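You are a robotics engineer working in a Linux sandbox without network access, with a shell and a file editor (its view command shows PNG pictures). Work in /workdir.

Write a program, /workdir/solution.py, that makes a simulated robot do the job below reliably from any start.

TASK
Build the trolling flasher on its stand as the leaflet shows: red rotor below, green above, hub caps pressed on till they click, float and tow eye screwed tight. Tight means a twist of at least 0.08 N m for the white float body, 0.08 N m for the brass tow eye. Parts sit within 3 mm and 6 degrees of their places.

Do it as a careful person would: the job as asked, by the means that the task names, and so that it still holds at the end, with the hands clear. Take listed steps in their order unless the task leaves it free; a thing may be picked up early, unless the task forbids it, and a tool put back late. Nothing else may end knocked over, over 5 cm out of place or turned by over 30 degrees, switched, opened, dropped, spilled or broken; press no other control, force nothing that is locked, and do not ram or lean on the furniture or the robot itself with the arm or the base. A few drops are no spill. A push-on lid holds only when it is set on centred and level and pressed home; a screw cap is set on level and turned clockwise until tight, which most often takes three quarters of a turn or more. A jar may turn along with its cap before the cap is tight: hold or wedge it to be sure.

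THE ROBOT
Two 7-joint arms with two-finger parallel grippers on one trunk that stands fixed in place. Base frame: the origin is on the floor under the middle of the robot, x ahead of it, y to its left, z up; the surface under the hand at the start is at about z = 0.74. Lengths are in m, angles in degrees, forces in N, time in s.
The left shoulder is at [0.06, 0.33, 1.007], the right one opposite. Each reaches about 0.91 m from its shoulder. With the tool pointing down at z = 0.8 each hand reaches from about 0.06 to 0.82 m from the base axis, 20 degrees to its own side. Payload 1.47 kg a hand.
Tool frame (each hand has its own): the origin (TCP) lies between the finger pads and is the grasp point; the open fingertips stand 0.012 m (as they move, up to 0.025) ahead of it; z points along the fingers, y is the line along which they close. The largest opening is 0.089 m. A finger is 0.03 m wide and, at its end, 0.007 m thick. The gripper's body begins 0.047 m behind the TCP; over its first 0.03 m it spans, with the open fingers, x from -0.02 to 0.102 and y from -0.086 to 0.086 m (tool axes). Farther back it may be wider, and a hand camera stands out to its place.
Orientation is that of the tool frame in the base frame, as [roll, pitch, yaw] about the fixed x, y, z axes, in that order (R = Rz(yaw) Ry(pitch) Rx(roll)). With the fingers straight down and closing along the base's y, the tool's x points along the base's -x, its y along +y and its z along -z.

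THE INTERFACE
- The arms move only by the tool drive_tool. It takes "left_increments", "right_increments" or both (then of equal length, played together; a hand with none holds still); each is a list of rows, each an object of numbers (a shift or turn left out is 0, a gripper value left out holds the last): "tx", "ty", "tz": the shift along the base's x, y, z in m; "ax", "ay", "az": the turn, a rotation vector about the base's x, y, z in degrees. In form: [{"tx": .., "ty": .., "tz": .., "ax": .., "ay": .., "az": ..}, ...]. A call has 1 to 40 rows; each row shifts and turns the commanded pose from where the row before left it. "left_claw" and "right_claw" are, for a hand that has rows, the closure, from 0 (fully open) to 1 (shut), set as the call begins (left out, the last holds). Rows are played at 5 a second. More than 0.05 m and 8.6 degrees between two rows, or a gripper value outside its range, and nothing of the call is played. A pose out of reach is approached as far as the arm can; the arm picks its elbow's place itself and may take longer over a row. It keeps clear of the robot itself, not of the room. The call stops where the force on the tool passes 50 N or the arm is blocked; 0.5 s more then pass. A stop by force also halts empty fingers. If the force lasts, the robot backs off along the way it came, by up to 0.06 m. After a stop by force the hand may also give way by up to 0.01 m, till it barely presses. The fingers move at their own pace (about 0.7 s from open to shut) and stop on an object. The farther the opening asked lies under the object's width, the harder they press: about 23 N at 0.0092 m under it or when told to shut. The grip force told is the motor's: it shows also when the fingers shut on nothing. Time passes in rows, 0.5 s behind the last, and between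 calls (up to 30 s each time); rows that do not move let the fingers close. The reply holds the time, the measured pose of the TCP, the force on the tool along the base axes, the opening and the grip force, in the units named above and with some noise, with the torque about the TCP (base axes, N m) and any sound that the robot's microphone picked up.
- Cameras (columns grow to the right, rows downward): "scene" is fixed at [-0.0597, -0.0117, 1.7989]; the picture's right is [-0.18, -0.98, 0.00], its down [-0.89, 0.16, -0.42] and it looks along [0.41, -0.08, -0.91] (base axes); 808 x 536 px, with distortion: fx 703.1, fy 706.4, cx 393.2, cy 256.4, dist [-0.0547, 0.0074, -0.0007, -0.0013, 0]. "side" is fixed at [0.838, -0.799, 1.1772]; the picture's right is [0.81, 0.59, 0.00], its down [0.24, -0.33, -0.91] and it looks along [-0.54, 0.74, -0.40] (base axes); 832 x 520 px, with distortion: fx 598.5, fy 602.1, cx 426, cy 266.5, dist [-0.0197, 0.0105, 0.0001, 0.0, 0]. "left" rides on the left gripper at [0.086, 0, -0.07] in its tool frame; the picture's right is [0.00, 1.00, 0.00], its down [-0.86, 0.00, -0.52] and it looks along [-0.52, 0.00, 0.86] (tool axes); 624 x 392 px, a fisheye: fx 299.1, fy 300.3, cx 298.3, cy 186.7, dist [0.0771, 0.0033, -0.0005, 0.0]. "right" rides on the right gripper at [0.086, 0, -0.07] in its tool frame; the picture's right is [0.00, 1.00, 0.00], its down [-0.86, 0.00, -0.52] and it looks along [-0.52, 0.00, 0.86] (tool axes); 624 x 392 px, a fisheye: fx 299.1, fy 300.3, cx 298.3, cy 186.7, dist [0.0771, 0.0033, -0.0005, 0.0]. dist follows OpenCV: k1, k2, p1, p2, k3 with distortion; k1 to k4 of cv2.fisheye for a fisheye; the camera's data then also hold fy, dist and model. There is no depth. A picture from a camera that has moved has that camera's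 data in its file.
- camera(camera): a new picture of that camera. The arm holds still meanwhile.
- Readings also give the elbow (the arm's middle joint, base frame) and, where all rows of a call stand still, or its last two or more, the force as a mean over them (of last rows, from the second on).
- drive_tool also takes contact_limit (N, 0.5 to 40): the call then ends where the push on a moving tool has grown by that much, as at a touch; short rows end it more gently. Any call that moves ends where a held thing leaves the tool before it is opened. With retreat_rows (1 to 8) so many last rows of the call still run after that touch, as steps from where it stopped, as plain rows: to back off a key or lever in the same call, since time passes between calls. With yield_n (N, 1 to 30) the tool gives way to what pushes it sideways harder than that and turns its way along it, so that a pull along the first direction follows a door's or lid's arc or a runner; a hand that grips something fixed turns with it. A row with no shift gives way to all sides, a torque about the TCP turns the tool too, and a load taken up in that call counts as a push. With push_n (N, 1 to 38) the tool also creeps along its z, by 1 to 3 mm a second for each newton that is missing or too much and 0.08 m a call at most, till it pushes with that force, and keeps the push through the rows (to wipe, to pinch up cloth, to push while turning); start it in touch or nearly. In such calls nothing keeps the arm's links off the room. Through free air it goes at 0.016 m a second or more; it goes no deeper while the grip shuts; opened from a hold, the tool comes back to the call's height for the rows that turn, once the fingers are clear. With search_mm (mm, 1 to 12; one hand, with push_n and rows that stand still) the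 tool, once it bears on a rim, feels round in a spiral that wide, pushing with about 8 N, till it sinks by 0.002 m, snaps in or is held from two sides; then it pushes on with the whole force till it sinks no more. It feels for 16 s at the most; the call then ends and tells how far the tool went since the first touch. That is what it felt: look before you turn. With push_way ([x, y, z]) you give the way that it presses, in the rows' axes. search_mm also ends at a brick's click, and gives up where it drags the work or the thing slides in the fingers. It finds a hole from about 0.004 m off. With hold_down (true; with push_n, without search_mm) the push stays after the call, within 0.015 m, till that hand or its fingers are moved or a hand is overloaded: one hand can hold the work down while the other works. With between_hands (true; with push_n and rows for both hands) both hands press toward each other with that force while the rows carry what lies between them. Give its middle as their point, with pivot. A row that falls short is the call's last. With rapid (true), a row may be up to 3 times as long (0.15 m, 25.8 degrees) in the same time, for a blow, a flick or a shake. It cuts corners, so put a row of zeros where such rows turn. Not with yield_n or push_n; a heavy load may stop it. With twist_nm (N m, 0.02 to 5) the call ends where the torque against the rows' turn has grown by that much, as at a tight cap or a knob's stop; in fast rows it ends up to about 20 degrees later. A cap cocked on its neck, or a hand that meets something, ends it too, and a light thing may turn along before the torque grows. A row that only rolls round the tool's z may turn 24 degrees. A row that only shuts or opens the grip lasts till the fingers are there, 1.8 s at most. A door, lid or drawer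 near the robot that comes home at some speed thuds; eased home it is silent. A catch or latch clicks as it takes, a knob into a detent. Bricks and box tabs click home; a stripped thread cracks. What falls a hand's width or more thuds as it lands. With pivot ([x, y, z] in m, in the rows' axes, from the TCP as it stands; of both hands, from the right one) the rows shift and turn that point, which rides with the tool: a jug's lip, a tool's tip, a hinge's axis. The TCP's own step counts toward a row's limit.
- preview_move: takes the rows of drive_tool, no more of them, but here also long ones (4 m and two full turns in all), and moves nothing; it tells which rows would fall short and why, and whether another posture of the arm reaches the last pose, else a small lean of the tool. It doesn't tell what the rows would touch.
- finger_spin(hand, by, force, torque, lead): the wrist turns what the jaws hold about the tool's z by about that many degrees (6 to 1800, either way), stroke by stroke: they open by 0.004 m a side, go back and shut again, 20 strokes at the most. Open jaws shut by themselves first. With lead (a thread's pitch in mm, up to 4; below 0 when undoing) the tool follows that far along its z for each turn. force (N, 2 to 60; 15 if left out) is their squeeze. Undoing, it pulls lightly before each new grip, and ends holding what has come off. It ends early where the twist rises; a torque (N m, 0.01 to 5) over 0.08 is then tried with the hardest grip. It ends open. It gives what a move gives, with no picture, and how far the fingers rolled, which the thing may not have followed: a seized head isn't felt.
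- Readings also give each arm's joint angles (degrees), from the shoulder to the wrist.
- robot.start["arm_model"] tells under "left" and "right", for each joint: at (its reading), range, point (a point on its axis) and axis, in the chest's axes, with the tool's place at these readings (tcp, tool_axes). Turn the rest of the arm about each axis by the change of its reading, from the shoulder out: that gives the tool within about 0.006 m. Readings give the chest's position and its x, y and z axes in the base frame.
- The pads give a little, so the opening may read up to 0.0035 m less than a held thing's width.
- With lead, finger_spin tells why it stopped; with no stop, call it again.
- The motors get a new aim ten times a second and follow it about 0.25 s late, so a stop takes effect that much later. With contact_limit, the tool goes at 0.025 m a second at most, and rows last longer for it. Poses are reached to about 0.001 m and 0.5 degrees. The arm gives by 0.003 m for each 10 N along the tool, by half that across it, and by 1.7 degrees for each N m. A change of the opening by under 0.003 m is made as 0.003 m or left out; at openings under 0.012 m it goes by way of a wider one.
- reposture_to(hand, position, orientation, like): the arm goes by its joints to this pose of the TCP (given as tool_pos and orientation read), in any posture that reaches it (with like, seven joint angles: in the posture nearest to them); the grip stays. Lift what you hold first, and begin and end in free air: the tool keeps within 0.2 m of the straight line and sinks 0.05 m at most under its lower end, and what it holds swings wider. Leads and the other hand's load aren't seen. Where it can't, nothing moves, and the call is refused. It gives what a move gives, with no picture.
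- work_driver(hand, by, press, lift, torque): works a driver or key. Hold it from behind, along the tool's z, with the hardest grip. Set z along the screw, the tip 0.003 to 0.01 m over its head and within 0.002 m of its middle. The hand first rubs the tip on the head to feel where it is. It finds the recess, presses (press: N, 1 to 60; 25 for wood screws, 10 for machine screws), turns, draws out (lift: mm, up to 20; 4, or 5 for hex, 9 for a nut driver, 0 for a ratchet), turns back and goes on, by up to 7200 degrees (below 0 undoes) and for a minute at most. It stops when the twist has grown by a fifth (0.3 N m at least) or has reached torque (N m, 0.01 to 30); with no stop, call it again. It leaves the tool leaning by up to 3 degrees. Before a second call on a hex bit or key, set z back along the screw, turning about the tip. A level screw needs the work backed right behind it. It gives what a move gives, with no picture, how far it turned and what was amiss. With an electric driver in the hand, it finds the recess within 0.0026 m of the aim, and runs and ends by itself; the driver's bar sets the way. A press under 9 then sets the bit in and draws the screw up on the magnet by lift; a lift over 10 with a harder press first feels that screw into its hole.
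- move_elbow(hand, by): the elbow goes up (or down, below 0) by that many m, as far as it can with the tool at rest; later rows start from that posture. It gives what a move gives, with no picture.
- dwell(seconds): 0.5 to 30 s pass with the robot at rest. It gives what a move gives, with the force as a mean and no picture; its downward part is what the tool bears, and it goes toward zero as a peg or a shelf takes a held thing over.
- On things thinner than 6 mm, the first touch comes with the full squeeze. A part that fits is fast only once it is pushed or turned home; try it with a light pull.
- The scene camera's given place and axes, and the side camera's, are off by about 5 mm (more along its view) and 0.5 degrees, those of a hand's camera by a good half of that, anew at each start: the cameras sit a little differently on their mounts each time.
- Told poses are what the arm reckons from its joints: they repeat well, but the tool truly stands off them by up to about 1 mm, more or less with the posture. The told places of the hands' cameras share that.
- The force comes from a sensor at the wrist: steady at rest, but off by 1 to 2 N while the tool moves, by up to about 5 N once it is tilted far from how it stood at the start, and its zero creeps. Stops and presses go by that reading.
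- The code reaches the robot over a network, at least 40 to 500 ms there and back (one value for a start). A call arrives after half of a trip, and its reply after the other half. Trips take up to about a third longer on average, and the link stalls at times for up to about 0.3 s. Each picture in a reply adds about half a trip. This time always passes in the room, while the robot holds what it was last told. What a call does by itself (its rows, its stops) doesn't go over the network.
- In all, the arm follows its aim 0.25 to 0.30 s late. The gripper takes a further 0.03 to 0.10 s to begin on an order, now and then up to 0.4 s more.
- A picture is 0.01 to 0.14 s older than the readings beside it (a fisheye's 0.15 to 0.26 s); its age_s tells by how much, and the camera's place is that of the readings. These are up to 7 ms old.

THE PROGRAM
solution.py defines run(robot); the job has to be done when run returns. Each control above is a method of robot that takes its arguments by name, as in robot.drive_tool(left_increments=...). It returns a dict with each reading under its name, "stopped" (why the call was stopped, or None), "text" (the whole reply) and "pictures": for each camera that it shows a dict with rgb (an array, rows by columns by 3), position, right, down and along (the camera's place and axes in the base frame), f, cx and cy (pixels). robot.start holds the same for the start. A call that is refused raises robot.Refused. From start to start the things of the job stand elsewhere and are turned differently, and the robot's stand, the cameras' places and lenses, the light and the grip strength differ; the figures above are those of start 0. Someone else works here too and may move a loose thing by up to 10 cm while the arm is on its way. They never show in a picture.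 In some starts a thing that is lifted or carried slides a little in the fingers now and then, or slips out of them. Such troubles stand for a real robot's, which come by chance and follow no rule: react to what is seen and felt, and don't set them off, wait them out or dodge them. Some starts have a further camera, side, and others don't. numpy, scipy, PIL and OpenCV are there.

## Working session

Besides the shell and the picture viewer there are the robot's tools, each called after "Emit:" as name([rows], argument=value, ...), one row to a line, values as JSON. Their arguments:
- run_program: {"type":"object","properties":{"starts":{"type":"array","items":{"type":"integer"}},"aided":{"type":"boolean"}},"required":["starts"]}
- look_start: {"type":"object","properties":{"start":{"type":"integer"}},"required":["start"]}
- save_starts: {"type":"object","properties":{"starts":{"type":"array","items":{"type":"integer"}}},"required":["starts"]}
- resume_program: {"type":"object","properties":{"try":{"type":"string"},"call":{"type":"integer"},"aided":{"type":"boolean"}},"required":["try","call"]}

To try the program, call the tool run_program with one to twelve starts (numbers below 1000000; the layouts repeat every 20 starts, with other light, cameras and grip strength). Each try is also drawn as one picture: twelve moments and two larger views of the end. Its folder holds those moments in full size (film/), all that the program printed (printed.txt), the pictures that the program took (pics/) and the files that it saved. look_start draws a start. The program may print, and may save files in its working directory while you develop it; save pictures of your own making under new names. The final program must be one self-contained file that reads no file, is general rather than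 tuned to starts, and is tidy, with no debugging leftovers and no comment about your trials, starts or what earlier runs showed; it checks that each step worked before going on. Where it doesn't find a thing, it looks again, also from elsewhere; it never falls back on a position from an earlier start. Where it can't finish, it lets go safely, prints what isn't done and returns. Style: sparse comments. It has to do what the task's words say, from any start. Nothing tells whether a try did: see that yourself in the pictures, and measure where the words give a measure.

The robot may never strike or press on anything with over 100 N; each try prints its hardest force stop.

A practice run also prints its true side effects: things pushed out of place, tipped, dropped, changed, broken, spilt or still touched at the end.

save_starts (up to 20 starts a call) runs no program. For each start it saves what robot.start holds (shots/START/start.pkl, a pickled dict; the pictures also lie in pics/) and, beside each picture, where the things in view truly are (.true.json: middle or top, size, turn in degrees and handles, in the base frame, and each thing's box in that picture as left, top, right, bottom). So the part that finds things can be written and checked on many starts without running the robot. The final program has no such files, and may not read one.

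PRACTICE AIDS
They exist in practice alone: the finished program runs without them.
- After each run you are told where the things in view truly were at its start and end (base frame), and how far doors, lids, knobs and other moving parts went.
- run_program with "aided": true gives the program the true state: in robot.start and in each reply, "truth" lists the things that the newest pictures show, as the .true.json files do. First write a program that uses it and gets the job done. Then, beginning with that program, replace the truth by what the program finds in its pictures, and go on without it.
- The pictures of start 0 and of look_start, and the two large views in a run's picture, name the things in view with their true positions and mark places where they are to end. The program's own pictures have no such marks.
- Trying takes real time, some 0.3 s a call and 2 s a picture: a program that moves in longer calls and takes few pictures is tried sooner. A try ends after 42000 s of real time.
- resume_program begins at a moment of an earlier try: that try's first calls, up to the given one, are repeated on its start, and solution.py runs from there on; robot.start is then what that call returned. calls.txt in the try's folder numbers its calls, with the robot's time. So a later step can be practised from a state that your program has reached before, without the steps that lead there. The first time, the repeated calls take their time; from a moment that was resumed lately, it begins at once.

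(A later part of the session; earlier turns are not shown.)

```bash
cd /workdir && cat src/a_geom.py src/b_shape.py src/c_parts.py src/g_room.py
```

```text
"""Builds the trolling flasher on its stand.

Parts are located by fitting their shapes to hand-camera pictures. A part that
cannot be picked up the way it has to be set on is passed from hand to hand.
Every part is measured again in the fingers, and checked once it is in place.
"""
import collections
import contextlib
import copy
import functools
import itertools
import math

import cv2
import numpy as np
from scipy.spatial import ConvexHull
from scipy.spatial.distance import cdist
from scipy.spatial.transform import Rotation

MM = 0.001
X, Y, Z = np.eye(3)
HANDS = ('left', 'right')
OTHER = {'left': 'right', 'right': 'left'}


# ---------------------------------------------------------------- geometry

def norm(v):
    return float(np.linalg.norm(v))


def unit(v):
    v = np.asarray(v, float)
    return v / (np.linalg.norm(v, axis=-1, keepdims=True) + 1e-12)


def turn(vector):
    """Rotation matrix of a rotation vector in degrees."""
    return cv2.Rodrigues(np.radians(np.asarray(vector, float)))[0]


def turn_of(R):
    return Rotation.from_matrix(R[:3, :3]).as_rotvec(degrees=True)


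def angle(a, b):
    return math.degrees(math.atan2(norm(np.cross(a, b)), float(np.dot(a, b))))


def heading(v):
    return math.degrees(math.atan2(v[1], v[0]))


def wrap(a, period=360.0):
    return (a + period / 2) % period - period / 2


def swing(a, b):
    """Smallest rotation that takes direction a to b."""
    axis = np.cross(a, b)
    if norm(axis) < 1e-9:
        axis = np.cross(a, X if abs(a[0]) < 0.9 else Y)
    return turn(unit(axis) * angle(a, b))


def pose(R=None, p=(0, 0, 0)):
    T = np.eye(4)
    if R is not None:
        T[:3, :3] = R
    T[:3, 3] = p
    return T


def inv(T):
    return pose(T[:3, :3].T, -T[:3, :3].T @ T[:3, 3])


def apply(T, points):
    return np.asarray(points) @ T[:3, :3].T + T[:3, 3]


def shifted(T, by):
    return pose(T[:3, :3], T[:3, 3] + by)


def turned(T, R, about):
    return pose(R @ T[:3, :3], about + R @ (T[:3, 3] - about))


def frame(y, z, p=(0, 0, 0)):
    y = unit(y)
    z = unit(z - y * np.dot(y, z))
    return pose(np.column_stack([np.cross(y, z), y, z]), p)


def pointing_down(yaw, p):
    """Tool pose with the fingers down and the camera looking towards yaw."""
    return pose(turn(Z * yaw) @ np.diag([-1.0, 1.0, -1.0]), p)


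def gap(A, B):
    return norm(A[:3, 3] - B[:3, 3]), norm(turn_of(A[:3, :3] @ B[:3, :3].T))


def between(A, B, s):
    R = turn(turn_of(B[:3, :3] @ A[:3, :3].T) * s) @ A[:3, :3]
    return pose(R, A[:3, 3] * (1 - s) + B[:3, 3] * s)


# ------------------------------------------------------------------ shapes

def box(x, y, z):
    return np.array(list(itertools.product(x, y, z)), float)


def lathe(*profile, sides=32):
    a = np.linspace(0, 2 * np.pi, sides, endpoint=False)
    return np.vstack([np.c_[r * np.cos(a), r * np.sin(a), np.full(sides, z)] for r, z in profile])


def oblong(x, y, z):
    return np.array([[x[0], y[0], z], [x[1], y[0], z], [x[1], y[1], z], [x[0], y[1], z]], float)


class Shape:
    """Convex solids (vertices in mm, colour), with the rims of holes drawn on them."""

    def __init__(self, solids, rims=(), spacing=1.5):
        self.solids, self.planes, self.rims, edges, skin = [], [], rims, [], []
        rng = np.random.default_rng(0)
        for vertices, colour in solids:
            V = vertices * MM
            hull = ConvexHull(V)
            eq = hull.equations
            self.solids.append((V[hull.vertices], colour))
            self.planes.append(eq[np.unique(np.round(eq, 5) + 0.0, axis=0, return_index=True)[1]])
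            for i, corners in enumerate(hull.simplices):
                for k, j in enumerate(hull.neighbors[i]):
                    bend = eq[i, :3] @ eq[j, :3]
                    if j > i and bend < 0.9999:
                        a, b = V[np.delete(corners, k)]
                        edges.append((a, b, eq[i, :3], eq[j, :3], bend < 0.6, colour))
            tri = V[hull.simplices]
            area = np.linalg.norm(np.cross(tri[:, 1] - tri[:, 0], tri[:, 2] - tri[:, 0]), axis=1) / 2
            count = int(area.sum() / (2 * spacing * MM) ** 2) + 20
            face = np.searchsorted(np.cumsum(area), (np.arange(count) + 0.5) * area.sum() / count)
            points = np.einsum('ij,ijk->ik', rng.dirichlet([1, 1, 1], count), tri[face])
            skin.append(np.c_[points, eq[face, :3], np.full((count, 2), (colour, area.sum() / count))])
        for loop, normal in rims:
            for a, b in zip(loop * MM, np.roll(loop, 1, 0) * MM):
                edges.append((a, b, normal, normal, True, HOLE))
        rows = []
        for a, b, n1, n2, sharp, colour in edges:
            count = max(1, round(norm(b - a) / (spacing * MM)))
            weight = min(1.0, norm(b - a) / (spacing * MM))
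            for s in (np.arange(count) + 0.5) / count:
                rows.append(np.r_[a + s * (b - a), unit(b - a), n1, n2, sharp, colour, weight])
        self.starts = np.cumsum([0] + [len(p) for p in self.planes[:-1]])
        self.planes = np.vstack(self.planes)
        rows, skin = np.array(rows), np.vstack(skin)
        rows = rows[self.distance(rows[:, :3]) > -0.1 * MM]
        skin = skin[self.distance(skin[:, :3] + skin[:, 3:6] * 0.1 * MM) > 0]
        self.edge, self.along, self.n1, self.n2 = rows[:, :3], rows[:, 3:6], rows[:, 6:9], rows[:, 9:12]
        self.sharp, self.edge_colour, self.weight = rows[:, 12] > 0, rows[:, 13].astype(int), rows[:, 14]
        self.skin, self.spacing = skin, spacing
        self.colours = np.array([colour for _, colour in solids])
        self.vertices = np.vstack([v for v, _ in self.solids])
        self.middle = (self.vertices.min(0) + self.vertices.max(0)) / 2
        self.half = self.vertices.max(0) - self.middle
        self.radius = np.linalg.norm(self.vertices - self.middle, axis=1).max()
        cloud = np.vstack([self.vertices, self.edge[self.sharp], skin[:, :3]])
        self.cloud = cloud[np.sort(np.unique(np.round(cloud / (2 * spacing * MM)), axis=0, return_index=True)[1])]

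    def distance(self, points):
        d = points @ self.planes[:, :3].T + self.planes[:, 3]
        return np.maximum.reduceat(d, self.starts, axis=1).min(1)

    def nearest(self, points, reach):
        """Least distance of the points from the shape, up to `reach`."""
        points = points[(np.abs(points - self.middle) < self.half + max(reach, 0)).all(1)]
        return min(reach, self.distance(points).min()) if len(points) else reach

    def depths(self, eye, rays):
        """How far each ray from the eye runs before it meets each solid."""
        slope = rays @ self.planes[:, :3].T
        t = -(self.planes[:, :3] @ eye + self.planes[:, 3] + 0.02 * MM) / np.where(slope == 0, 1e-12, slope)
        enter = np.maximum.reduceat(np.where(slope < 0, t, 0), self.starts, axis=1)
        leave = np.minimum.reduceat(np.where(slope < 0, 9, t), self.starts, axis=1)
        return np.where(enter < leave, enter, np.inf)

    def hides(self, eye, points, beyond=-0.25 * MM):
        """Whether the ray from the eye meets the shape before (or up to `beyond` behind) each point."""
        return self.depths(eye, unit(points - eye)).min(1) < np.linalg.norm(points - eye, axis=1) + beyond


def joined(bodies):
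    """One shape out of several (shape, pose) pairs."""
    return Shape([(apply(T, v) / MM, colour) for shape, T in bodies for v, colour in shape.solids],
                 [(apply(T, loop * MM) / MM, T[:3, :3] @ side) for shape, T in bodies for loop, side in shape.rims])


RED, GREEN, PINK, GOLD, ORANGE, PALE, GREY, WOOD, MAT, HOLE = range(10)
HOLE_RADIUS = 17 * MM


def bore(radius, height):
    return [(lathe((radius, height), sides=16), Z), (lathe((radius, 0), sides=16), -Z)]


def vane_shape(colour):
    x = np.array([11, 16, 23, 31, 40, 49, 58, 67, 75, 82.0])
    w = np.array([6.8, 9.65, 12.5, 14.4, 15.3, 14.9, 13.15, 10.1, 5.6, 0.3])
    leaf = np.vstack([np.c_[x, side * w, np.full(len(x), z)] for side in (-1, 1) for z in (-0.5, 0.5)])
    leaf = leaf @ turn(X * (30 if colour == RED else -30)).T + [0, 0, 5.5]
    peg = np.vstack([box((-4, 4), (-4, 4), (-9, 0)), oblong((-3, 3), (-3, 3), -10)])
    return Shape([(box((-7.5, 11), (-6, 6), (0, 11)), colour), (peg, colour), (leaf, PALE)])


def hub_shape(colour):
    holes = [(oblong((12.9, 21.1), (-4.1, 4.1), z) @ turn(Z * 90 * k).T, side)
             for k in range(4) for z, side in ((11.7, Z), (0, -Z))]
    return Shape([(lathe((28.2, 0), (28.2, 11.7), sides=64), colour), (lathe((7.3, 11.7), (7.3, 24)), colour)],
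                 holes + bore(3.2, 24), spacing=2)


def cap_shape(colour):
    return Shape([(lathe((23.5, 0), (23.5, 1.5), sides=64), colour), (lathe((8.7, 1.5), (8.7, 10.3)), colour)],
                 bore(2.6, 10.3), spacing=2)


def eye_shape():
    outline = ((6.4, 7.6), (13, 14.9), (11.7, 26.1), (7.2, 29.7))
    plate = np.array([(side * w, y, z) for w, z in outline for side in (-1, 1) for y in (-2, 2)])
    holes = [(lathe((3.6, 2), sides=16) @ turn(X * side * -90).T + [0, 0, 21.5], side * Y) for side in (-1, 1)]
    return Shape([(lathe((7, 0), (7, 8)), GOLD), (plate, GOLD)], holes + [(lathe((2.4, 0), sides=12), -Z)])


def pins(*places):
    return [(box((x - 2, x + 2), (y - 2, y + 2), (12, 17)), WOOD) for x, y in places]


def finger_tip(opening):
    """How far (mm) the fingertips stand ahead of the tool's origin."""
    return math.sqrt(55 ** 2 - (opening / 2 - 8.98) ** 2) - 30.04


@functools.lru_cache(64)
def finger_shape(opening):
    tip, solids = finger_tip(opening), []
    for side in (-1, 1):
        a, b, c, d = side * (opening / 2 + np.array([0, 2.4, 7.2, 14]))
        for half, y, end in ((14.7, (a, b), tip - 1.2), (15, (b, c), tip)):
            solids.append((np.vstack([box((-half, half), y, (tip - 40, end - 1.5)), box((-13.3, 13.3), y, (end,))]), GREY))
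        solids.append((box((-7, 7), (c, d), (tip - 40, tip - 11)), GREY))
    return Shape(solids)


@functools.lru_cache(64)
def link_shape(opening):
    """The links behind the fingers, and the gripper's housing."""
    tip, half = finger_tip(opening), opening / 2
    swung = math.atan2(half - 8.98, tip + 30.04) - math.atan2(35.5, 42)
    elbow = np.array([35, -91]) + np.array([[52, 20], [40, -2]]) @ turn(Z * -math.degrees(swung))[:2, :2].T
    link = [(half + 3, tip - 40), (half + 16, tip - 38), (half + 34, tip - 58), (14, -76), (35, -98), *elbow]
    solids = [np.array([(x, side * y, z) for y, z in link for x in (-15, 15)]) for side in (-1, 1)]
    return Shape([(vertices, GREY) for vertices in solids + [box((-22, 32), (-53, 53), (-110, -47))]], spacing=6)


def gripper(T, opening):
    opening = max(0, round(opening * 2) / 2)
    return [(finger_shape(opening), T), (link_shape(opening), T), (WRIST, T)]


WRIST = Shape([(vertices, GREY) for vertices in (
    lathe((45, -290), (45, -100), sides=12), box((-57, -22), (-18, 18), (-122, -85)), box((69, 104), (-16, 16), (-93, -57)),
    np.vstack([box((30, 45), (-7, 7), (-132, -118)), box((78, 92), (-7, 7), (-90, -76))]))], spacing=8)
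BEAD = Shape([(lathe((5.6, 0), (7.05, 1.5), (7.05, 10.5), (5.6, 12)), PINK)], bore(3.6, 12), spacing=1.2)
KEEL = Shape([(box((-18, 18), (-6, 6), (0, 32)), GOLD), (lathe((2.35, 32), (2.35, 85.8), (1.4, 87), sides=16), PALE)])
FLOAT = Shape([(lathe((8, 0), (8, 7.4)), GOLD), (lathe((8.3, 7.4), (15, 15), (15, 21)), PALE),
               (lathe((15, 21), (15, 29)), ORANGE), (lathe((15, 29), (15, 35), (7.3, 44)), PALE),
               (lathe((2.35, 44), (2.35, 109.8), (1.4, 111), sides=16), PALE)])
EYE = eye_shape()
STAND = Shape([(box((-60, 60), (-60, 60), (0, 12)), GREY), (box((-28.1, 28.1), (-15.4, 15.4), (12, 31.7)), PALE)],
              [(oblong((-18.2, 18.2), (-6.2, 6.2), 31.7), Z)], spacing=3)
BOARD = [(box((-115, 115), (-130, 130), (0, 12)), WOOD), (box((18, 42), (-120, 120), (12, 24)), WOOD)]
TRAY = Shape(BOARD + pins((-80, 95), (-80, 45), (-25, 82)), spacing=5)
KEEL_TRAY = Shape(BOARD + pins((-80, -45), (-80, -95)) + [(box((-45, -15), (-108, -52), (12, 24)), WOOD)], spacing=5)
RACK_SEATS = [pose(None, np.array([30, y, 24]) * MM) for y in (-93, -31, 31, 93)]
KEEL_SEAT = pose(turn(Z * 90), np.array([-30, -80, 13]) * MM)
SLOT = Shape([(box((-20, 20), (-8, 8), (0, 22)), HOLE)], spacing=10)
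SLOT_PLACES = {KEEL_TRAY: KEEL_SEAT, STAND: pose(None, Z * 16 * MM)}

# ---------------------------------------------------------------- the room

class Ground:
    """The table seen from above, as several pictures show it together."""

    CELL, CORNER, SIZE = 0.004, np.array([0.1, -0.8]), (225, 425)

    def __init__(self, views):
        self.xy = np.moveaxis(np.indices(self.SIZE), 0, -1) * self.CELL + self.CORNER
        points = np.dstack([self.xy, np.full(self.SIZE, TABLE + 0.008)]).reshape(-1, 3)
        seen = np.zeros((len(points), 3), np.float32)
        for view in views:
            uv = view.project(points).round().astype(int)
            ok = ((uv >= 0) & (uv < view.size)).all(1)
            if view.fisheye:
                ok &= np.linalg.norm(points - view.eye, axis=1) < 0.55
            seen[ok] += view.share(np.array([MAT, WOOD, GREY]), (uv[ok, 1:], uv[ok, :1]))
        mat, wood, grey = np.moveaxis(seen.reshape(*self.SIZE, 3), -1, 0)
        self.wood = (wood > 0.5) & (wood > mat)
        self.mat = (mat > 0.5) & (mat > 0.15 * grey) & ~self.wood
        self.grey = (grey > 0.5) & ~self.mat & ~self.wood

    @classmethod
    def cells(cls, points):
        i = np.clip(((points[..., :2] - cls.CORNER) / cls.CELL + 0.5).astype(int), 0, np.array(cls.SIZE) - 1)
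        return i[..., 0], i[..., 1]

    def local(self, T):
        return np.moveaxis((self.xy - T[:2, 3]) @ T[:2, :2], -1, 0)

    def match(self, inside, outside, x, y, yaws):
        """Best pose of a rectangle that is filled with one thing and bordered by another, and how well it fits."""
        half = int((math.hypot(max(np.abs(x)), y) + 0.03) / self.CELL)
        grid = np.moveaxis(np.mgrid[-half:half + 1, -half:half + 1], 0, -1) * self.CELL
        best = (-1, None)
        for yaw in yaws:
            a, b = np.moveaxis(grid @ turn(Z * yaw)[:2, :2], -1, 0)
            out = np.maximum(np.maximum(x[0] - a, a - x[1]), np.abs(b) - y)
            fit = 0
            for image, kernel in ((inside, (out < 0) & (out > -0.04)), (outside, (out > 0) & (out < 0.02) & (a < x[2]))):
                fit = fit + cv2.filter2D(image.astype(np.float32), -1, kernel / kernel.sum() / 2,
                                         borderType=cv2.BORDER_CONSTANT)
            i = np.unravel_index(fit.argmax(), fit.shape)
            if fit[i] > best[0]:
                best = (fit[i], pose(turn(Z * yaw), [*self.xy[i], TABLE]))
        return best

    def trays(self):
        found, wood = [], self.wood.copy()
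        for _ in range(2):
            fit, T = self.match(wood, self.mat, (-0.115, 0.115, 1), 0.13, range(-42, 43, 6))
            a, b = self.local(T)
            wood[(np.abs(a) < 0.14) & (np.abs(b) < 0.15)] = False
            if fit > 0.55:
                found.append(T)
        return sorted(found, key=lambda T: -T[1, 3])

    def stand(self):
        fit, T = self.match(self.grey, self.mat | self.wood, (-0.06, 0.06, 1), 0.06, range(0, 90, 6))
        return T if fit > 0.7 else None

    def heights(self):
        """Height map of the tall things round the work: leaflet, bin and wall."""
        clear = cv2.morphologyEx((self.mat | self.wood).astype(np.uint8), cv2.MORPH_OPEN, np.ones((4, 4)))
        clear = cv2.morphologyEx(clear, cv2.MORPH_CLOSE, np.ones((38, 38)), borderValue=0)
        middle = np.median(self.xy[self.wood & (self.xy[..., 0] < 0.75)][:, 0])
        height = np.where((cv2.dilate(1 - clear, np.ones((7, 7))) > 0) & (self.xy[..., 0] > middle), 0.12, 0)
        leaflet = self.match(self.grey & (self.xy[..., 0] > middle), self.mat, (0, 0.06, 0.02), 0.21, range(-24, 25, 2))[1]
        a, b = self.local(leaflet)
        zone = (a > -0.03) & (a < 0.3) & (np.abs(b) < 0.26)
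        height[zone] = np.where(np.abs(b) < 0.225, np.clip((a + 0.006) * 1.73, 0, 0.29), 0)[zone]
        left = self.xy[0, np.flatnonzero(clear.sum(0) > 10).max(), 1]
        height[self.xy[..., 1] > left + 0.01] = 2
        clear[(a > -0.005) & (np.abs(b) < 0.225)] = 0
        return TABLE + height, clear > 0


def fit_flat(shape, T, views, turns):
    """Fits a thing that stands on the table, trying each of the turns that its outline leaves open."""
    near, fits = views_of(T[:3, 3], views, 6), []
    for a in turns:
        S, offsets = refine(shape, T @ pose(turn(Z * a)), near, (6, 4, 3, 2), (8, 8, 0.02, 0.01, 0.01, 8), play=0.7)
        fits.append((judge(shape, S, near, offsets)[3], pose(turn(Z * heading(S[:3, 0])), [*S[:2, 3], TABLE])))
    return max(fits, key=lambda fit: fit[0])


class Room:
    """The table with the trays and the stand that parts lie on, and the tall things round it."""

    LEVELS = TABLE + np.array([0, 12, 24]) * MM

    def __init__(self, ground):
        self.heights, self.open = ground.heights()
        self.trays, self.stand = [], None

    def fit_trays(self, places, views):
        fits = [[fit_flat(shape, T, views, (0, 180)) for shape in (TRAY, KEEL_TRAY)] for T in places]
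        gains = [holder[0] - plain[0] for plain, holder in fits]
        self.trays = [(KEEL_TRAY, fit[1][1]) if gain == max(gains) else (TRAY, fit[0][1]) for fit, gain in zip(fits, gains)]

    @property
    def fixtures(self):
        return self.trays + ([] if self.stand is None else [(STAND, self.stand)])

    def allows(self, points):
        return self.open[Ground.cells(points)]

    def above(self, points):
        """Roughly how far the points are from the table and the tall things."""
        height = self.heights[Ground.cells(points)]
        return (points[..., 2] - height) * np.where(height > TABLE, 0.5, 1)

    def support(self, points):
        """How far the points are from what parts lie on."""
        flat = points.reshape(-1, 3)
        d = flat[:, 2] - TABLE
        for shape, T in self.fixtures if d.min() < 0.06 else ():
            local = apply(inv(T), flat)
            near = (np.abs(local - shape.middle) < shape.half + 0.025).all(1)
            if near.any():
                far = shape.distance(local[near])
                if shape in SLOT_PLACES and far.min() < 0:
                    far[(far < 0) & (SLOT.distance(apply(inv(SLOT_PLACES[shape]), local[near])) < 0)] = 0
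                d[near] = np.minimum(d[near], far)
        return d.reshape(points.shape[:-1])

    def distance(self, points):
        return np.minimum(self.above(points), self.support(points))

    def seats(self, kind):
        """Poses in which a part stands in a socket."""
        if kind.sort == 'vane':
            return [T @ seat @ pose(turn(Z * a)) for _, T in self.trays for seat in RACK_SEATS for a in (0, 90, 180, 270)]
        return [T @ KEEL_SEAT for shape, T in self.trays if shape is KEEL_TRAY and kind.sort == 'keel']
```

```bash
cd /workdir && cat src/c_parts.py src/k_tower.py; cat runs/021_start133/notes.txt | tail -70 | cut -c1-220
```

```text
RED, GREEN, PINK, GOLD, ORANGE, PALE, GREY, WOOD, MAT, HOLE = range(10)
HOLE_RADIUS = 17 * MM


def bore(radius, height):
    return [(lathe((radius, height), sides=16), Z), (lathe((radius, 0), sides=16), -Z)]


def vane_shape(colour):
    x = np.array([11, 16, 23, 31, 40, 49, 58, 67, 75, 82.0])
    w = np.array([6.8, 9.65, 12.5, 14.4, 15.3, 14.9, 13.15, 10.1, 5.6, 0.3])
    leaf = np.vstack([np.c_[x, side * w, np.full(len(x), z)] for side in (-1, 1) for z in (-0.5, 0.5)])
    leaf = leaf @ turn(X * (30 if colour == RED else -30)).T + [0, 0, 5.5]
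    peg = np.vstack([box((-4, 4), (-4, 4), (-9, 0)), oblong((-3, 3), (-3, 3), -10)])
    return Shape([(box((-7.5, 11), (-6, 6), (0, 11)), colour), (peg, colour), (leaf, PALE)])


def hub_shape(colour):
    holes = [(oblong((12.9, 21.1), (-4.1, 4.1), z) @ turn(Z * 90 * k).T, side)
             for k in range(4) for z, side in ((11.7, Z), (0, -Z))]
    return Shape([(lathe((28.2, 0), (28.2, 11.7), sides=64), colour), (lathe((7.3, 11.7), (7.3, 24)), colour)],
                 holes + bore(3.2, 24), spacing=2)


def cap_shape(colour):
    return Shape([(lathe((23.5, 0), (23.5, 1.5), sides=64), colour), (lathe((8.7, 1.5), (8.7, 10.3)), colour)],
                 bore(2.6, 10.3), spacing=2)


def eye_shape():
    outline = ((6.4, 7.6), (13, 14.9), (11.7, 26.1), (7.2, 29.7))
    plate = np.array([(side * w, y, z) for w, z in outline for side in (-1, 1) for y in (-2, 2)])
    holes = [(lathe((3.6, 2), sides=16) @ turn(X * side * -90).T + [0, 0, 21.5], side * Y) for side in (-1, 1)]
    return Shape([(lathe((7, 0), (7, 8)), GOLD), (plate, GOLD)], holes + [(lathe((2.4, 0), sides=12), -Z)])


def pins(*places):
    return [(box((x - 2, x + 2), (y - 2, y + 2), (12, 17)), WOOD) for x, y in places]


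def finger_tip(opening):
    """How far (mm) the fingertips stand ahead of the tool's origin."""
    return math.sqrt(55 ** 2 - (opening / 2 - 8.98) ** 2) - 30.04


@functools.lru_cache(64)
def finger_shape(opening):
    tip, solids = finger_tip(opening), []
    for side in (-1, 1):
        a, b, c, d = side * (opening / 2 + np.array([0, 2.4, 7.2, 14]))
        for half, y, end in ((14.7, (a, b), tip - 1.2), (15, (b, c), tip)):
            solids.append((np.vstack([box((-half, half), y, (tip - 40, end - 1.5)), box((-13.3, 13.3), y, (end,))]), GREY))
        solids.append((box((-7, 7), (c, d), (tip - 40, tip - 11)), GREY))
    return Shape(solids)


@functools.lru_cache(64)
def link_shape(opening):
    """The links behind the fingers, and the gripper's housing."""
    tip, half = finger_tip(opening), opening / 2
    swung = math.atan2(half - 8.98, tip + 30.04) - math.atan2(35.5, 42)
    elbow = np.array([35, -91]) + np.array([[52, 20], [40, -2]]) @ turn(Z * -math.degrees(swung))[:2, :2].T
    link = [(half + 3, tip - 40), (half + 16, tip - 38), (half + 34, tip - 58), (14, -76), (35, -98), *elbow]
    solids = [np.array([(x, side * y, z) for y, z in link for x in (-15, 15)]) for side in (-1, 1)]
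    return Shape([(vertices, GREY) for vertices in solids + [box((-22, 32), (-53, 53), (-110, -47))]], spacing=6)


def gripper(T, opening):
    opening = max(0, round(opening * 2) / 2)
    return [(finger_shape(opening), T), (link_shape(opening), T), (WRIST, T)]


WRIST = Shape([(vertices, GREY) for vertices in (
    lathe((45, -290), (45, -100), sides=12), box((-57, -22), (-18, 18), (-122, -85)), box((69, 104), (-16, 16), (-93, -57)),
    np.vstack([box((30, 45), (-7, 7), (-132, -118)), box((78, 92), (-7, 7), (-90, -76))]))], spacing=8)
BEAD = Shape([(lathe((5.6, 0), (7.05, 1.5), (7.05, 10.5), (5.6, 12)), PINK)], bore(3.6, 12), spacing=1.2)
KEEL = Shape([(box((-18, 18), (-6, 6), (0, 32)), GOLD), (lathe((2.35, 32), (2.35, 85.8), (1.4, 87), sides=16), PALE)])
FLOAT = Shape([(lathe((8, 0), (8, 7.4)), GOLD), (lathe((8.3, 7.4), (15, 15), (15, 21)), PALE),
               (lathe((15, 21), (15, 29)), ORANGE), (lathe((15, 29), (15, 35), (7.3, 44)), PALE),
               (lathe((2.35, 44), (2.35, 109.8), (1.4, 111), sides=16), PALE)])
EYE = eye_shape()
STAND = Shape([(box((-60, 60), (-60, 60), (0, 12)), GREY), (box((-28.1, 28.1), (-15.4, 15.4), (12, 31.7)), PALE)],
              [(oblong((-18.2, 18.2), (-6.2, 6.2), 31.7), Z)], spacing=3)
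BOARD = [(box((-115, 115), (-130, 130), (0, 12)), WOOD), (box((18, 42), (-120, 120), (12, 24)), WOOD)]
TRAY = Shape(BOARD + pins((-80, 95), (-80, 45), (-25, 82)), spacing=5)
KEEL_TRAY = Shape(BOARD + pins((-80, -45), (-80, -95)) + [(box((-45, -15), (-108, -52), (12, 24)), WOOD)], spacing=5)
RACK_SEATS = [pose(None, np.array([30, y, 24]) * MM) for y in (-93, -31, 31, 93)]
KEEL_SEAT = pose(turn(Z * 90), np.array([-30, -80, 13]) * MM)
SLOT = Shape([(box((-20, 20), (-8, 8), (0, 22)), HOLE)], spacing=10)
SLOT_PLACES = {KEEL_TRAY: KEEL_SEAT, STAND: pose(None, Z * 16 * MM)}


# --------------------------------------------------------------- the tower

# The leaflet's order, with the height (mm) of each part's seat above the table.
STEPS = [('keel', 16), ('bead', 48), ('red hub', 60), *[('red vane', 72)] * 4, ('red cap', 84.5), ('float', 96.7),
         ('bead', 140.7), ('green hub', 152.7), *[('green vane', 164.7)] * 4, ('green cap', 177.2), ('bead', 187.6),
         ('eye', 201.2)]
SCREWED = ('float', 'eye')
KEEL_ROD = Shape([(vertices / MM, colour) for vertices, colour in KEEL.solids[1:]])


def bodies_of(things):
    return [(thing.shape, thing.T) for thing in things]


class Tower:
    """What has been built on the stand so far."""

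    def __init__(self, room):
        self.room, self.parts = room, []

    @property
    def wanted(self):
        return KINDS[STEPS[len(self.parts)][0]]

    @property
    def complete(self):
        return len(self.parts) == len(STEPS)

    def needs(self, kind):
        return sum(name == kind.name for name, _ in STEPS[len(self.parts):])

    def last(self, *sorts):
        return next((part for part in reversed(self.parts) if part.kind.sort in sorts), None)

    def seats(self):
        """The poses in which the next part is at home."""
        if self.wanted.sort != 'vane':
            seat = shifted(self.room.stand, Z * STEPS[len(self.parts)][1] * MM)
            step = self.wanted.spin if self.wanted.sort in ('keel', 'hub') else 15
            return np.array([seat @ pose(turn(Z * a)) for a in range(0, 360, step)])
        holes = [T @ pose(None, [HOLE_RADIUS, 0, 0.012]) for T in twins(self.last('hub').kind, self.last('hub').T)]
        return np.array([T for T in holes if all(gap(T, part.T)[0] > 0.005 for part in self.parts)])

    def top(self):
        """The height at which the next part begins to go in."""
        if self.wanted.sort in ('keel', 'vane'):
            return self.seats()[0, 2, 3] + (0.016 if self.wanted.sort == 'keel' else 0.01)
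        shaft = self.last('keel', 'float')
        return apply(shaft.T, shaft.shape.vertices)[:, 2].max()

    def entry(self):
        return self.top() - self.seats()[0, 2, 3]

    def touches(self, point):
        return any(part.shape.distance(apply(inv(part.T), point[None]))[0] < 3 * MM for part in self.parts)

    def spins(self):
        """The angles by which the top rotor may have spun unseen: the likelier ones, then the others."""
        if not any(part.kind.sort == 'hub' for part in self.head()):
            return []
        blades = [part.T[:3, 0] for part in self.head() if part.kind.sort == 'vane']
        period = 360 if norm(sum(blades)) > 0.5 else 180 if len(blades) == 2 else 90
        return [(-36, -24, -12, 12, 24, 36), range(48, period - 47, 12)][:1 + (period > 90)]

    def head(self):
        """The topmost parts that turn as one."""
        base = self.last('float') or self.last('hub') or self.last('keel')
        return self.parts[self.parts.index(base):] if base else []

    def landmark(self, F):
        """The shape, in the frame F, by which the next seat is found, and the bodies that only stand in the way."""
        head = self.head()
        if not head:
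            return joined([(STAND, inv(F) @ self.room.stand)]), self.room.trays
        bodies = bodies_of(head) + [(KEEL_ROD, self.parts[0].T)] * (head[0].kind.sort == 'hub')
        rest = [part for part in self.parts[1:] if part not in head]
        return joined([(shape, inv(F) @ T) for shape, T in bodies]), bodies_of(rest) + [(STAND, self.room.stand)]

    def move(self, D):
        for part in self.parts:
            part.T = D @ part.T
        self.room.stand = D @ self.room.stand

    def follow(self, D):
        """Takes over how a sighting found the top of the tower shifted, and its rotor spun."""
        centre = np.r_[self.room.stand[:2, 3], self.parts[-1].T[2, 3] if self.parts else TABLE]
        for part in self.head() if self.spins() else ():
            part.T = turned(part.T, turn(Z * heading(D[:3, 0])), centre)
        self.move(pose(None, (apply(D, centre) - centre) * [1, 1, 0]))


def sits(kind, T, seat):
    """Whether a part in this pose is at home on the seat, or on the thread that leads there."""
    if kind.sort == 'bead' and T[2, 2] < 0:
        T = twins(kind, T)[-1]
    x, y, z = apply(inv(seat), T[:3, 3])
    if kind.sort in SCREWED:
        return max(abs(z), math.hypot(x, y)) < 5 * MM
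    askew = gap(T, seat)[1] if kind.sort in ('keel', 'vane') else angle(T[:3, 2], seat[:3, 2])
    return abs(z) < 2.5 * MM and math.hypot(x, y) < 3.5 * MM and (askew < 6 or kind.sort == 'bead')

[149 t221 c45] before descent [-0.4 0.28 13.81] entry 10.0 lean 18.95 0.0
[150 t224 c45] down [-0.79 0.58 0.01] [-0.7 0.6 3.1]
[154 t226 c45] on tower red vane [-1.19 0.76 -0.52] [-0.24 0.85 -0.14] 0.95 0.72
[154 t226 c45] ======== step 5 red vane []
[161 t236 c47] examined red vane seated 1383.5 moved [0.33 1.42 0.65] tilt 0.83 1.07 0.98 0.66
[161 t236 c47] plan 2.33 left width 12 q 1.1 lean 20.21 set model
[164 t240 c47] last look [-1.65 -0.85 0.38] 1.53 0.97 0.71
[166 t245 c47] at grasp [-0.65 -0.19 -0.33] [ 0. -0.1 -0.1] gape 4.5
[167 t246 c47] shut 12.2 of 12 [-0.2 -0.1 0.5] 27.7
[168 t247 c47] ======== step 5 red vane ['left']
[173 t252 c48] sight [ 1.18 -0.85 0.2 ] [-0.12 -0.17 0. ] apart [ 0.51 -1.01 0.61] 0.99 0.7
[173 t252 c48] grip left [ 0.92 -0.27 0.01] [-0.55 -0.06 0.33] judge 0.93 0.77 opening 12.2
[174 t254 c48] before descent [-0.28 -0.11 14.54] entry 10.0 lean 19.9 -0.1
[175 t256 c48] down [-0.05 -1.03 0.74] [-0.3 1. 3.3]
[179 t258 c48] on tower red vane [-0.01 0.22 0.4 ] [-0.83 0.65 0.18] 0.93 0.77
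[179 t258 c48] ======== step 6 red vane []
[185 t268 c49] examined red vane free 1216.96 moved [ 0.51 -0.07 0.24] tilt 28.5 29.26 0.97 0.73
[185 t268 c49] no plan
[185 t268 c50] plan 6.07 left width 37.68 q 5.26 lean 0.0 move rough
[187 t272 c50] last look [-0.55 -0.16 -0.37] 0.39 0.94 0.83
[189 t277 c50] at grasp [-0.23 -0.09 0.69] [-0.1 0.3 0.2] gape 4.5
[190 t278 c50] shut 0.0 of 37.68 [ 0. 0.3 -0.4] 21.1
[192 t281 c50] SETBACK Lost the fingers missed the red vane
[196 t286 c50] making way for left
[220 t309 c68] survey [ 0.45 -0. ] 90.4 [('red cap', [334, 266, 754], 0, 1880), ('red vane', [435, 80, 749], 73, 915), ('green hub', [257, -441, 754], 14, 2649), ('green cap', [340, -314, 754], 0, 1944), ('green vane', [
[220 t309 c68] ======== step 6 red vane []
[225 t334 c69] examined red vane free 1046.44 moved [-0.24 0.68 -0.53] tilt 72.95 73.3 0.91 0.47
[225 t334 c70] no plan
[225 t334 c77] plan 5.1 right width 20.56 q 3.74 lean 0.0 move rough
[225 t334 c77] making way for right
[230 t350 c78] last look [ 0.89 -0.57 1.17] 0.53 0.88 0.66
[232 t354 c78] at grasp [ 0.1 0.14 -0.12] [-0.7 1.6 0.1] gape 2.5
[233 t356 c78] shut 0.0 of 20.56 [1.9 0.4 6.1] 22.3
[235 t358 c78] SETBACK Lost the fingers missed the red vane
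[235 t358 c78] making way for left
[263 t388 c94] survey [ 0.45 -0. ] 90.4 [('red cap', [334, 265, 754], 0, 1656), ('red vane', [443, 76, 750], 75, 709), ('green cap', [340, -314, 754], 0, 1988), ('green hub', [257, -441, 753], 14, 2429), ('green vane', [
[263 t388 c94] ======== step 6 red vane []
[268 t413 c97] examined red vane free 992.58 moved [ 0.29 0.58 -0.73] tilt 74.52 73.99 0.9 0.69
[268 t413 c98] no plan
[268 t413 c109] SETBACK Lost there is no red vane to be had
[293 t450 c127] survey [ 0.45 -0. ] 90.4 [('red cap', [333, 266, 754], 0, 1905), ('red vane', [442, 76, 749], 73, 831), ('green cap', [340, -314, 754], 0, 1835), ('green hub', [257, -441, 754], 14, 2370), ('green vane', 
[293 t450 c127] ======== step 6 red vane []
[299 t476 c129] examined red vane free 950.09 moved [0.14 0.14 0.25] tilt 73.14 74.29 0.89 0.5
[299 t476 c130] no plan
[299 t476 c141] SETBACK Lost there is no red vane to be had
[325 t516 c155] survey [ 0.45 -0. ] 90.4 [('red cap', [333, 265, 754], 0, 1654), ('red vane', [442, 75, 749], 73, 801), ('green cap', [340, -314, 754], 0, 1937), ('green hub', [257, -441, 755], 14, 2272), ('green vane', 
[325 t516 c155] ======== step 6 red vane []
[330 t539 c158] examined red vane free 963.7 moved [ 0.87 1.04 -0.24] tilt 73.03 74.18 0.89 0.72
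[330 t539 c158] no plan
[330 t539 c168] SETBACK Lost there is no red vane to be had
[356 t578 c184] survey [ 0.45 -0. ] 90.4 [('red cap', [333, 266, 754], 0, 1644), ('red vane', [442, 75, 749], 73, 722), ('green cap', [340, -313, 754], 0, 2033), ('green hub', [257, -440, 754], 14, 2441), ('green vane', 
[356 t578 c184] ======== step 6 red vane []
[362 t603 c187] examined red vane free 945.08 moved [ 0.2 0.06 -0.5 ] tilt 73.34 73.88 0.88 0.57
[362 t603 c187] no plan
[362 t603 c197] SETBACK Lost there is no red vane to be had
[387 t636 c213] survey [ 0.45 -0. ] 90.4 [('red cap', [333, 266, 754], 0, 1917), ('red vane', [442, 76, 749], 73, 840), ('green cap', [340, -314, 754], 0, 1828), ('green hub', [257, -441, 754], 14, 2366), ('green vane', 
[387 t636 c213] ======== step 6 red vane []
[393 t659 c216] examined red vane free 978.89 moved [ 0.33 0.52 -0.54] tilt 73.04 74.18 0.9 0.7
[393 t659 c216] no plan
[393 t659 c227] SETBACK Lost there is no red vane to be had
[419 t695 c244] survey [ 0.45 -0. ] 90.4 [('red cap', [334, 266, 754], 0, 1671), ('red vane', [442, 76, 750], 73, 807), ('green cap', [340, -313, 754], 0, 1931), ('green hub', [257, -441, 754], 14, 2273), ('green vane', 
[419 t695 c244] ======== step 6 red vane []
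[424 t719 c247] examined red vane free 968.07 moved [ 1.18 0.11 -0.72] tilt 73.3 74.06 0.89 0.68
[424 t719 c247] no plan
[424 t719 c258] SETBACK Lost there is no red vane to be had
[450 t762 c276] survey [ 0.45 -0. ] 90.4 [('red cap', [334, 265, 754], 0, 1651), ('red vane', [442, 75, 749], 73, 725), ('green cap', [340, -314, 754], 0, 2030), ('green hub', [257, -440, 755], 14, 2445), ('green vane', 
[450 t762 c276] ======== step 6 red vane []
[455 t788 c279] examined red vane free 959.73 moved [ 0.56 0.68 -0.25] tilt 73.47 73.76 0.89 0.64
[455 t788 c279] no plan
[455 t788 c290] SETBACK Lost there is no red vane to be had
```

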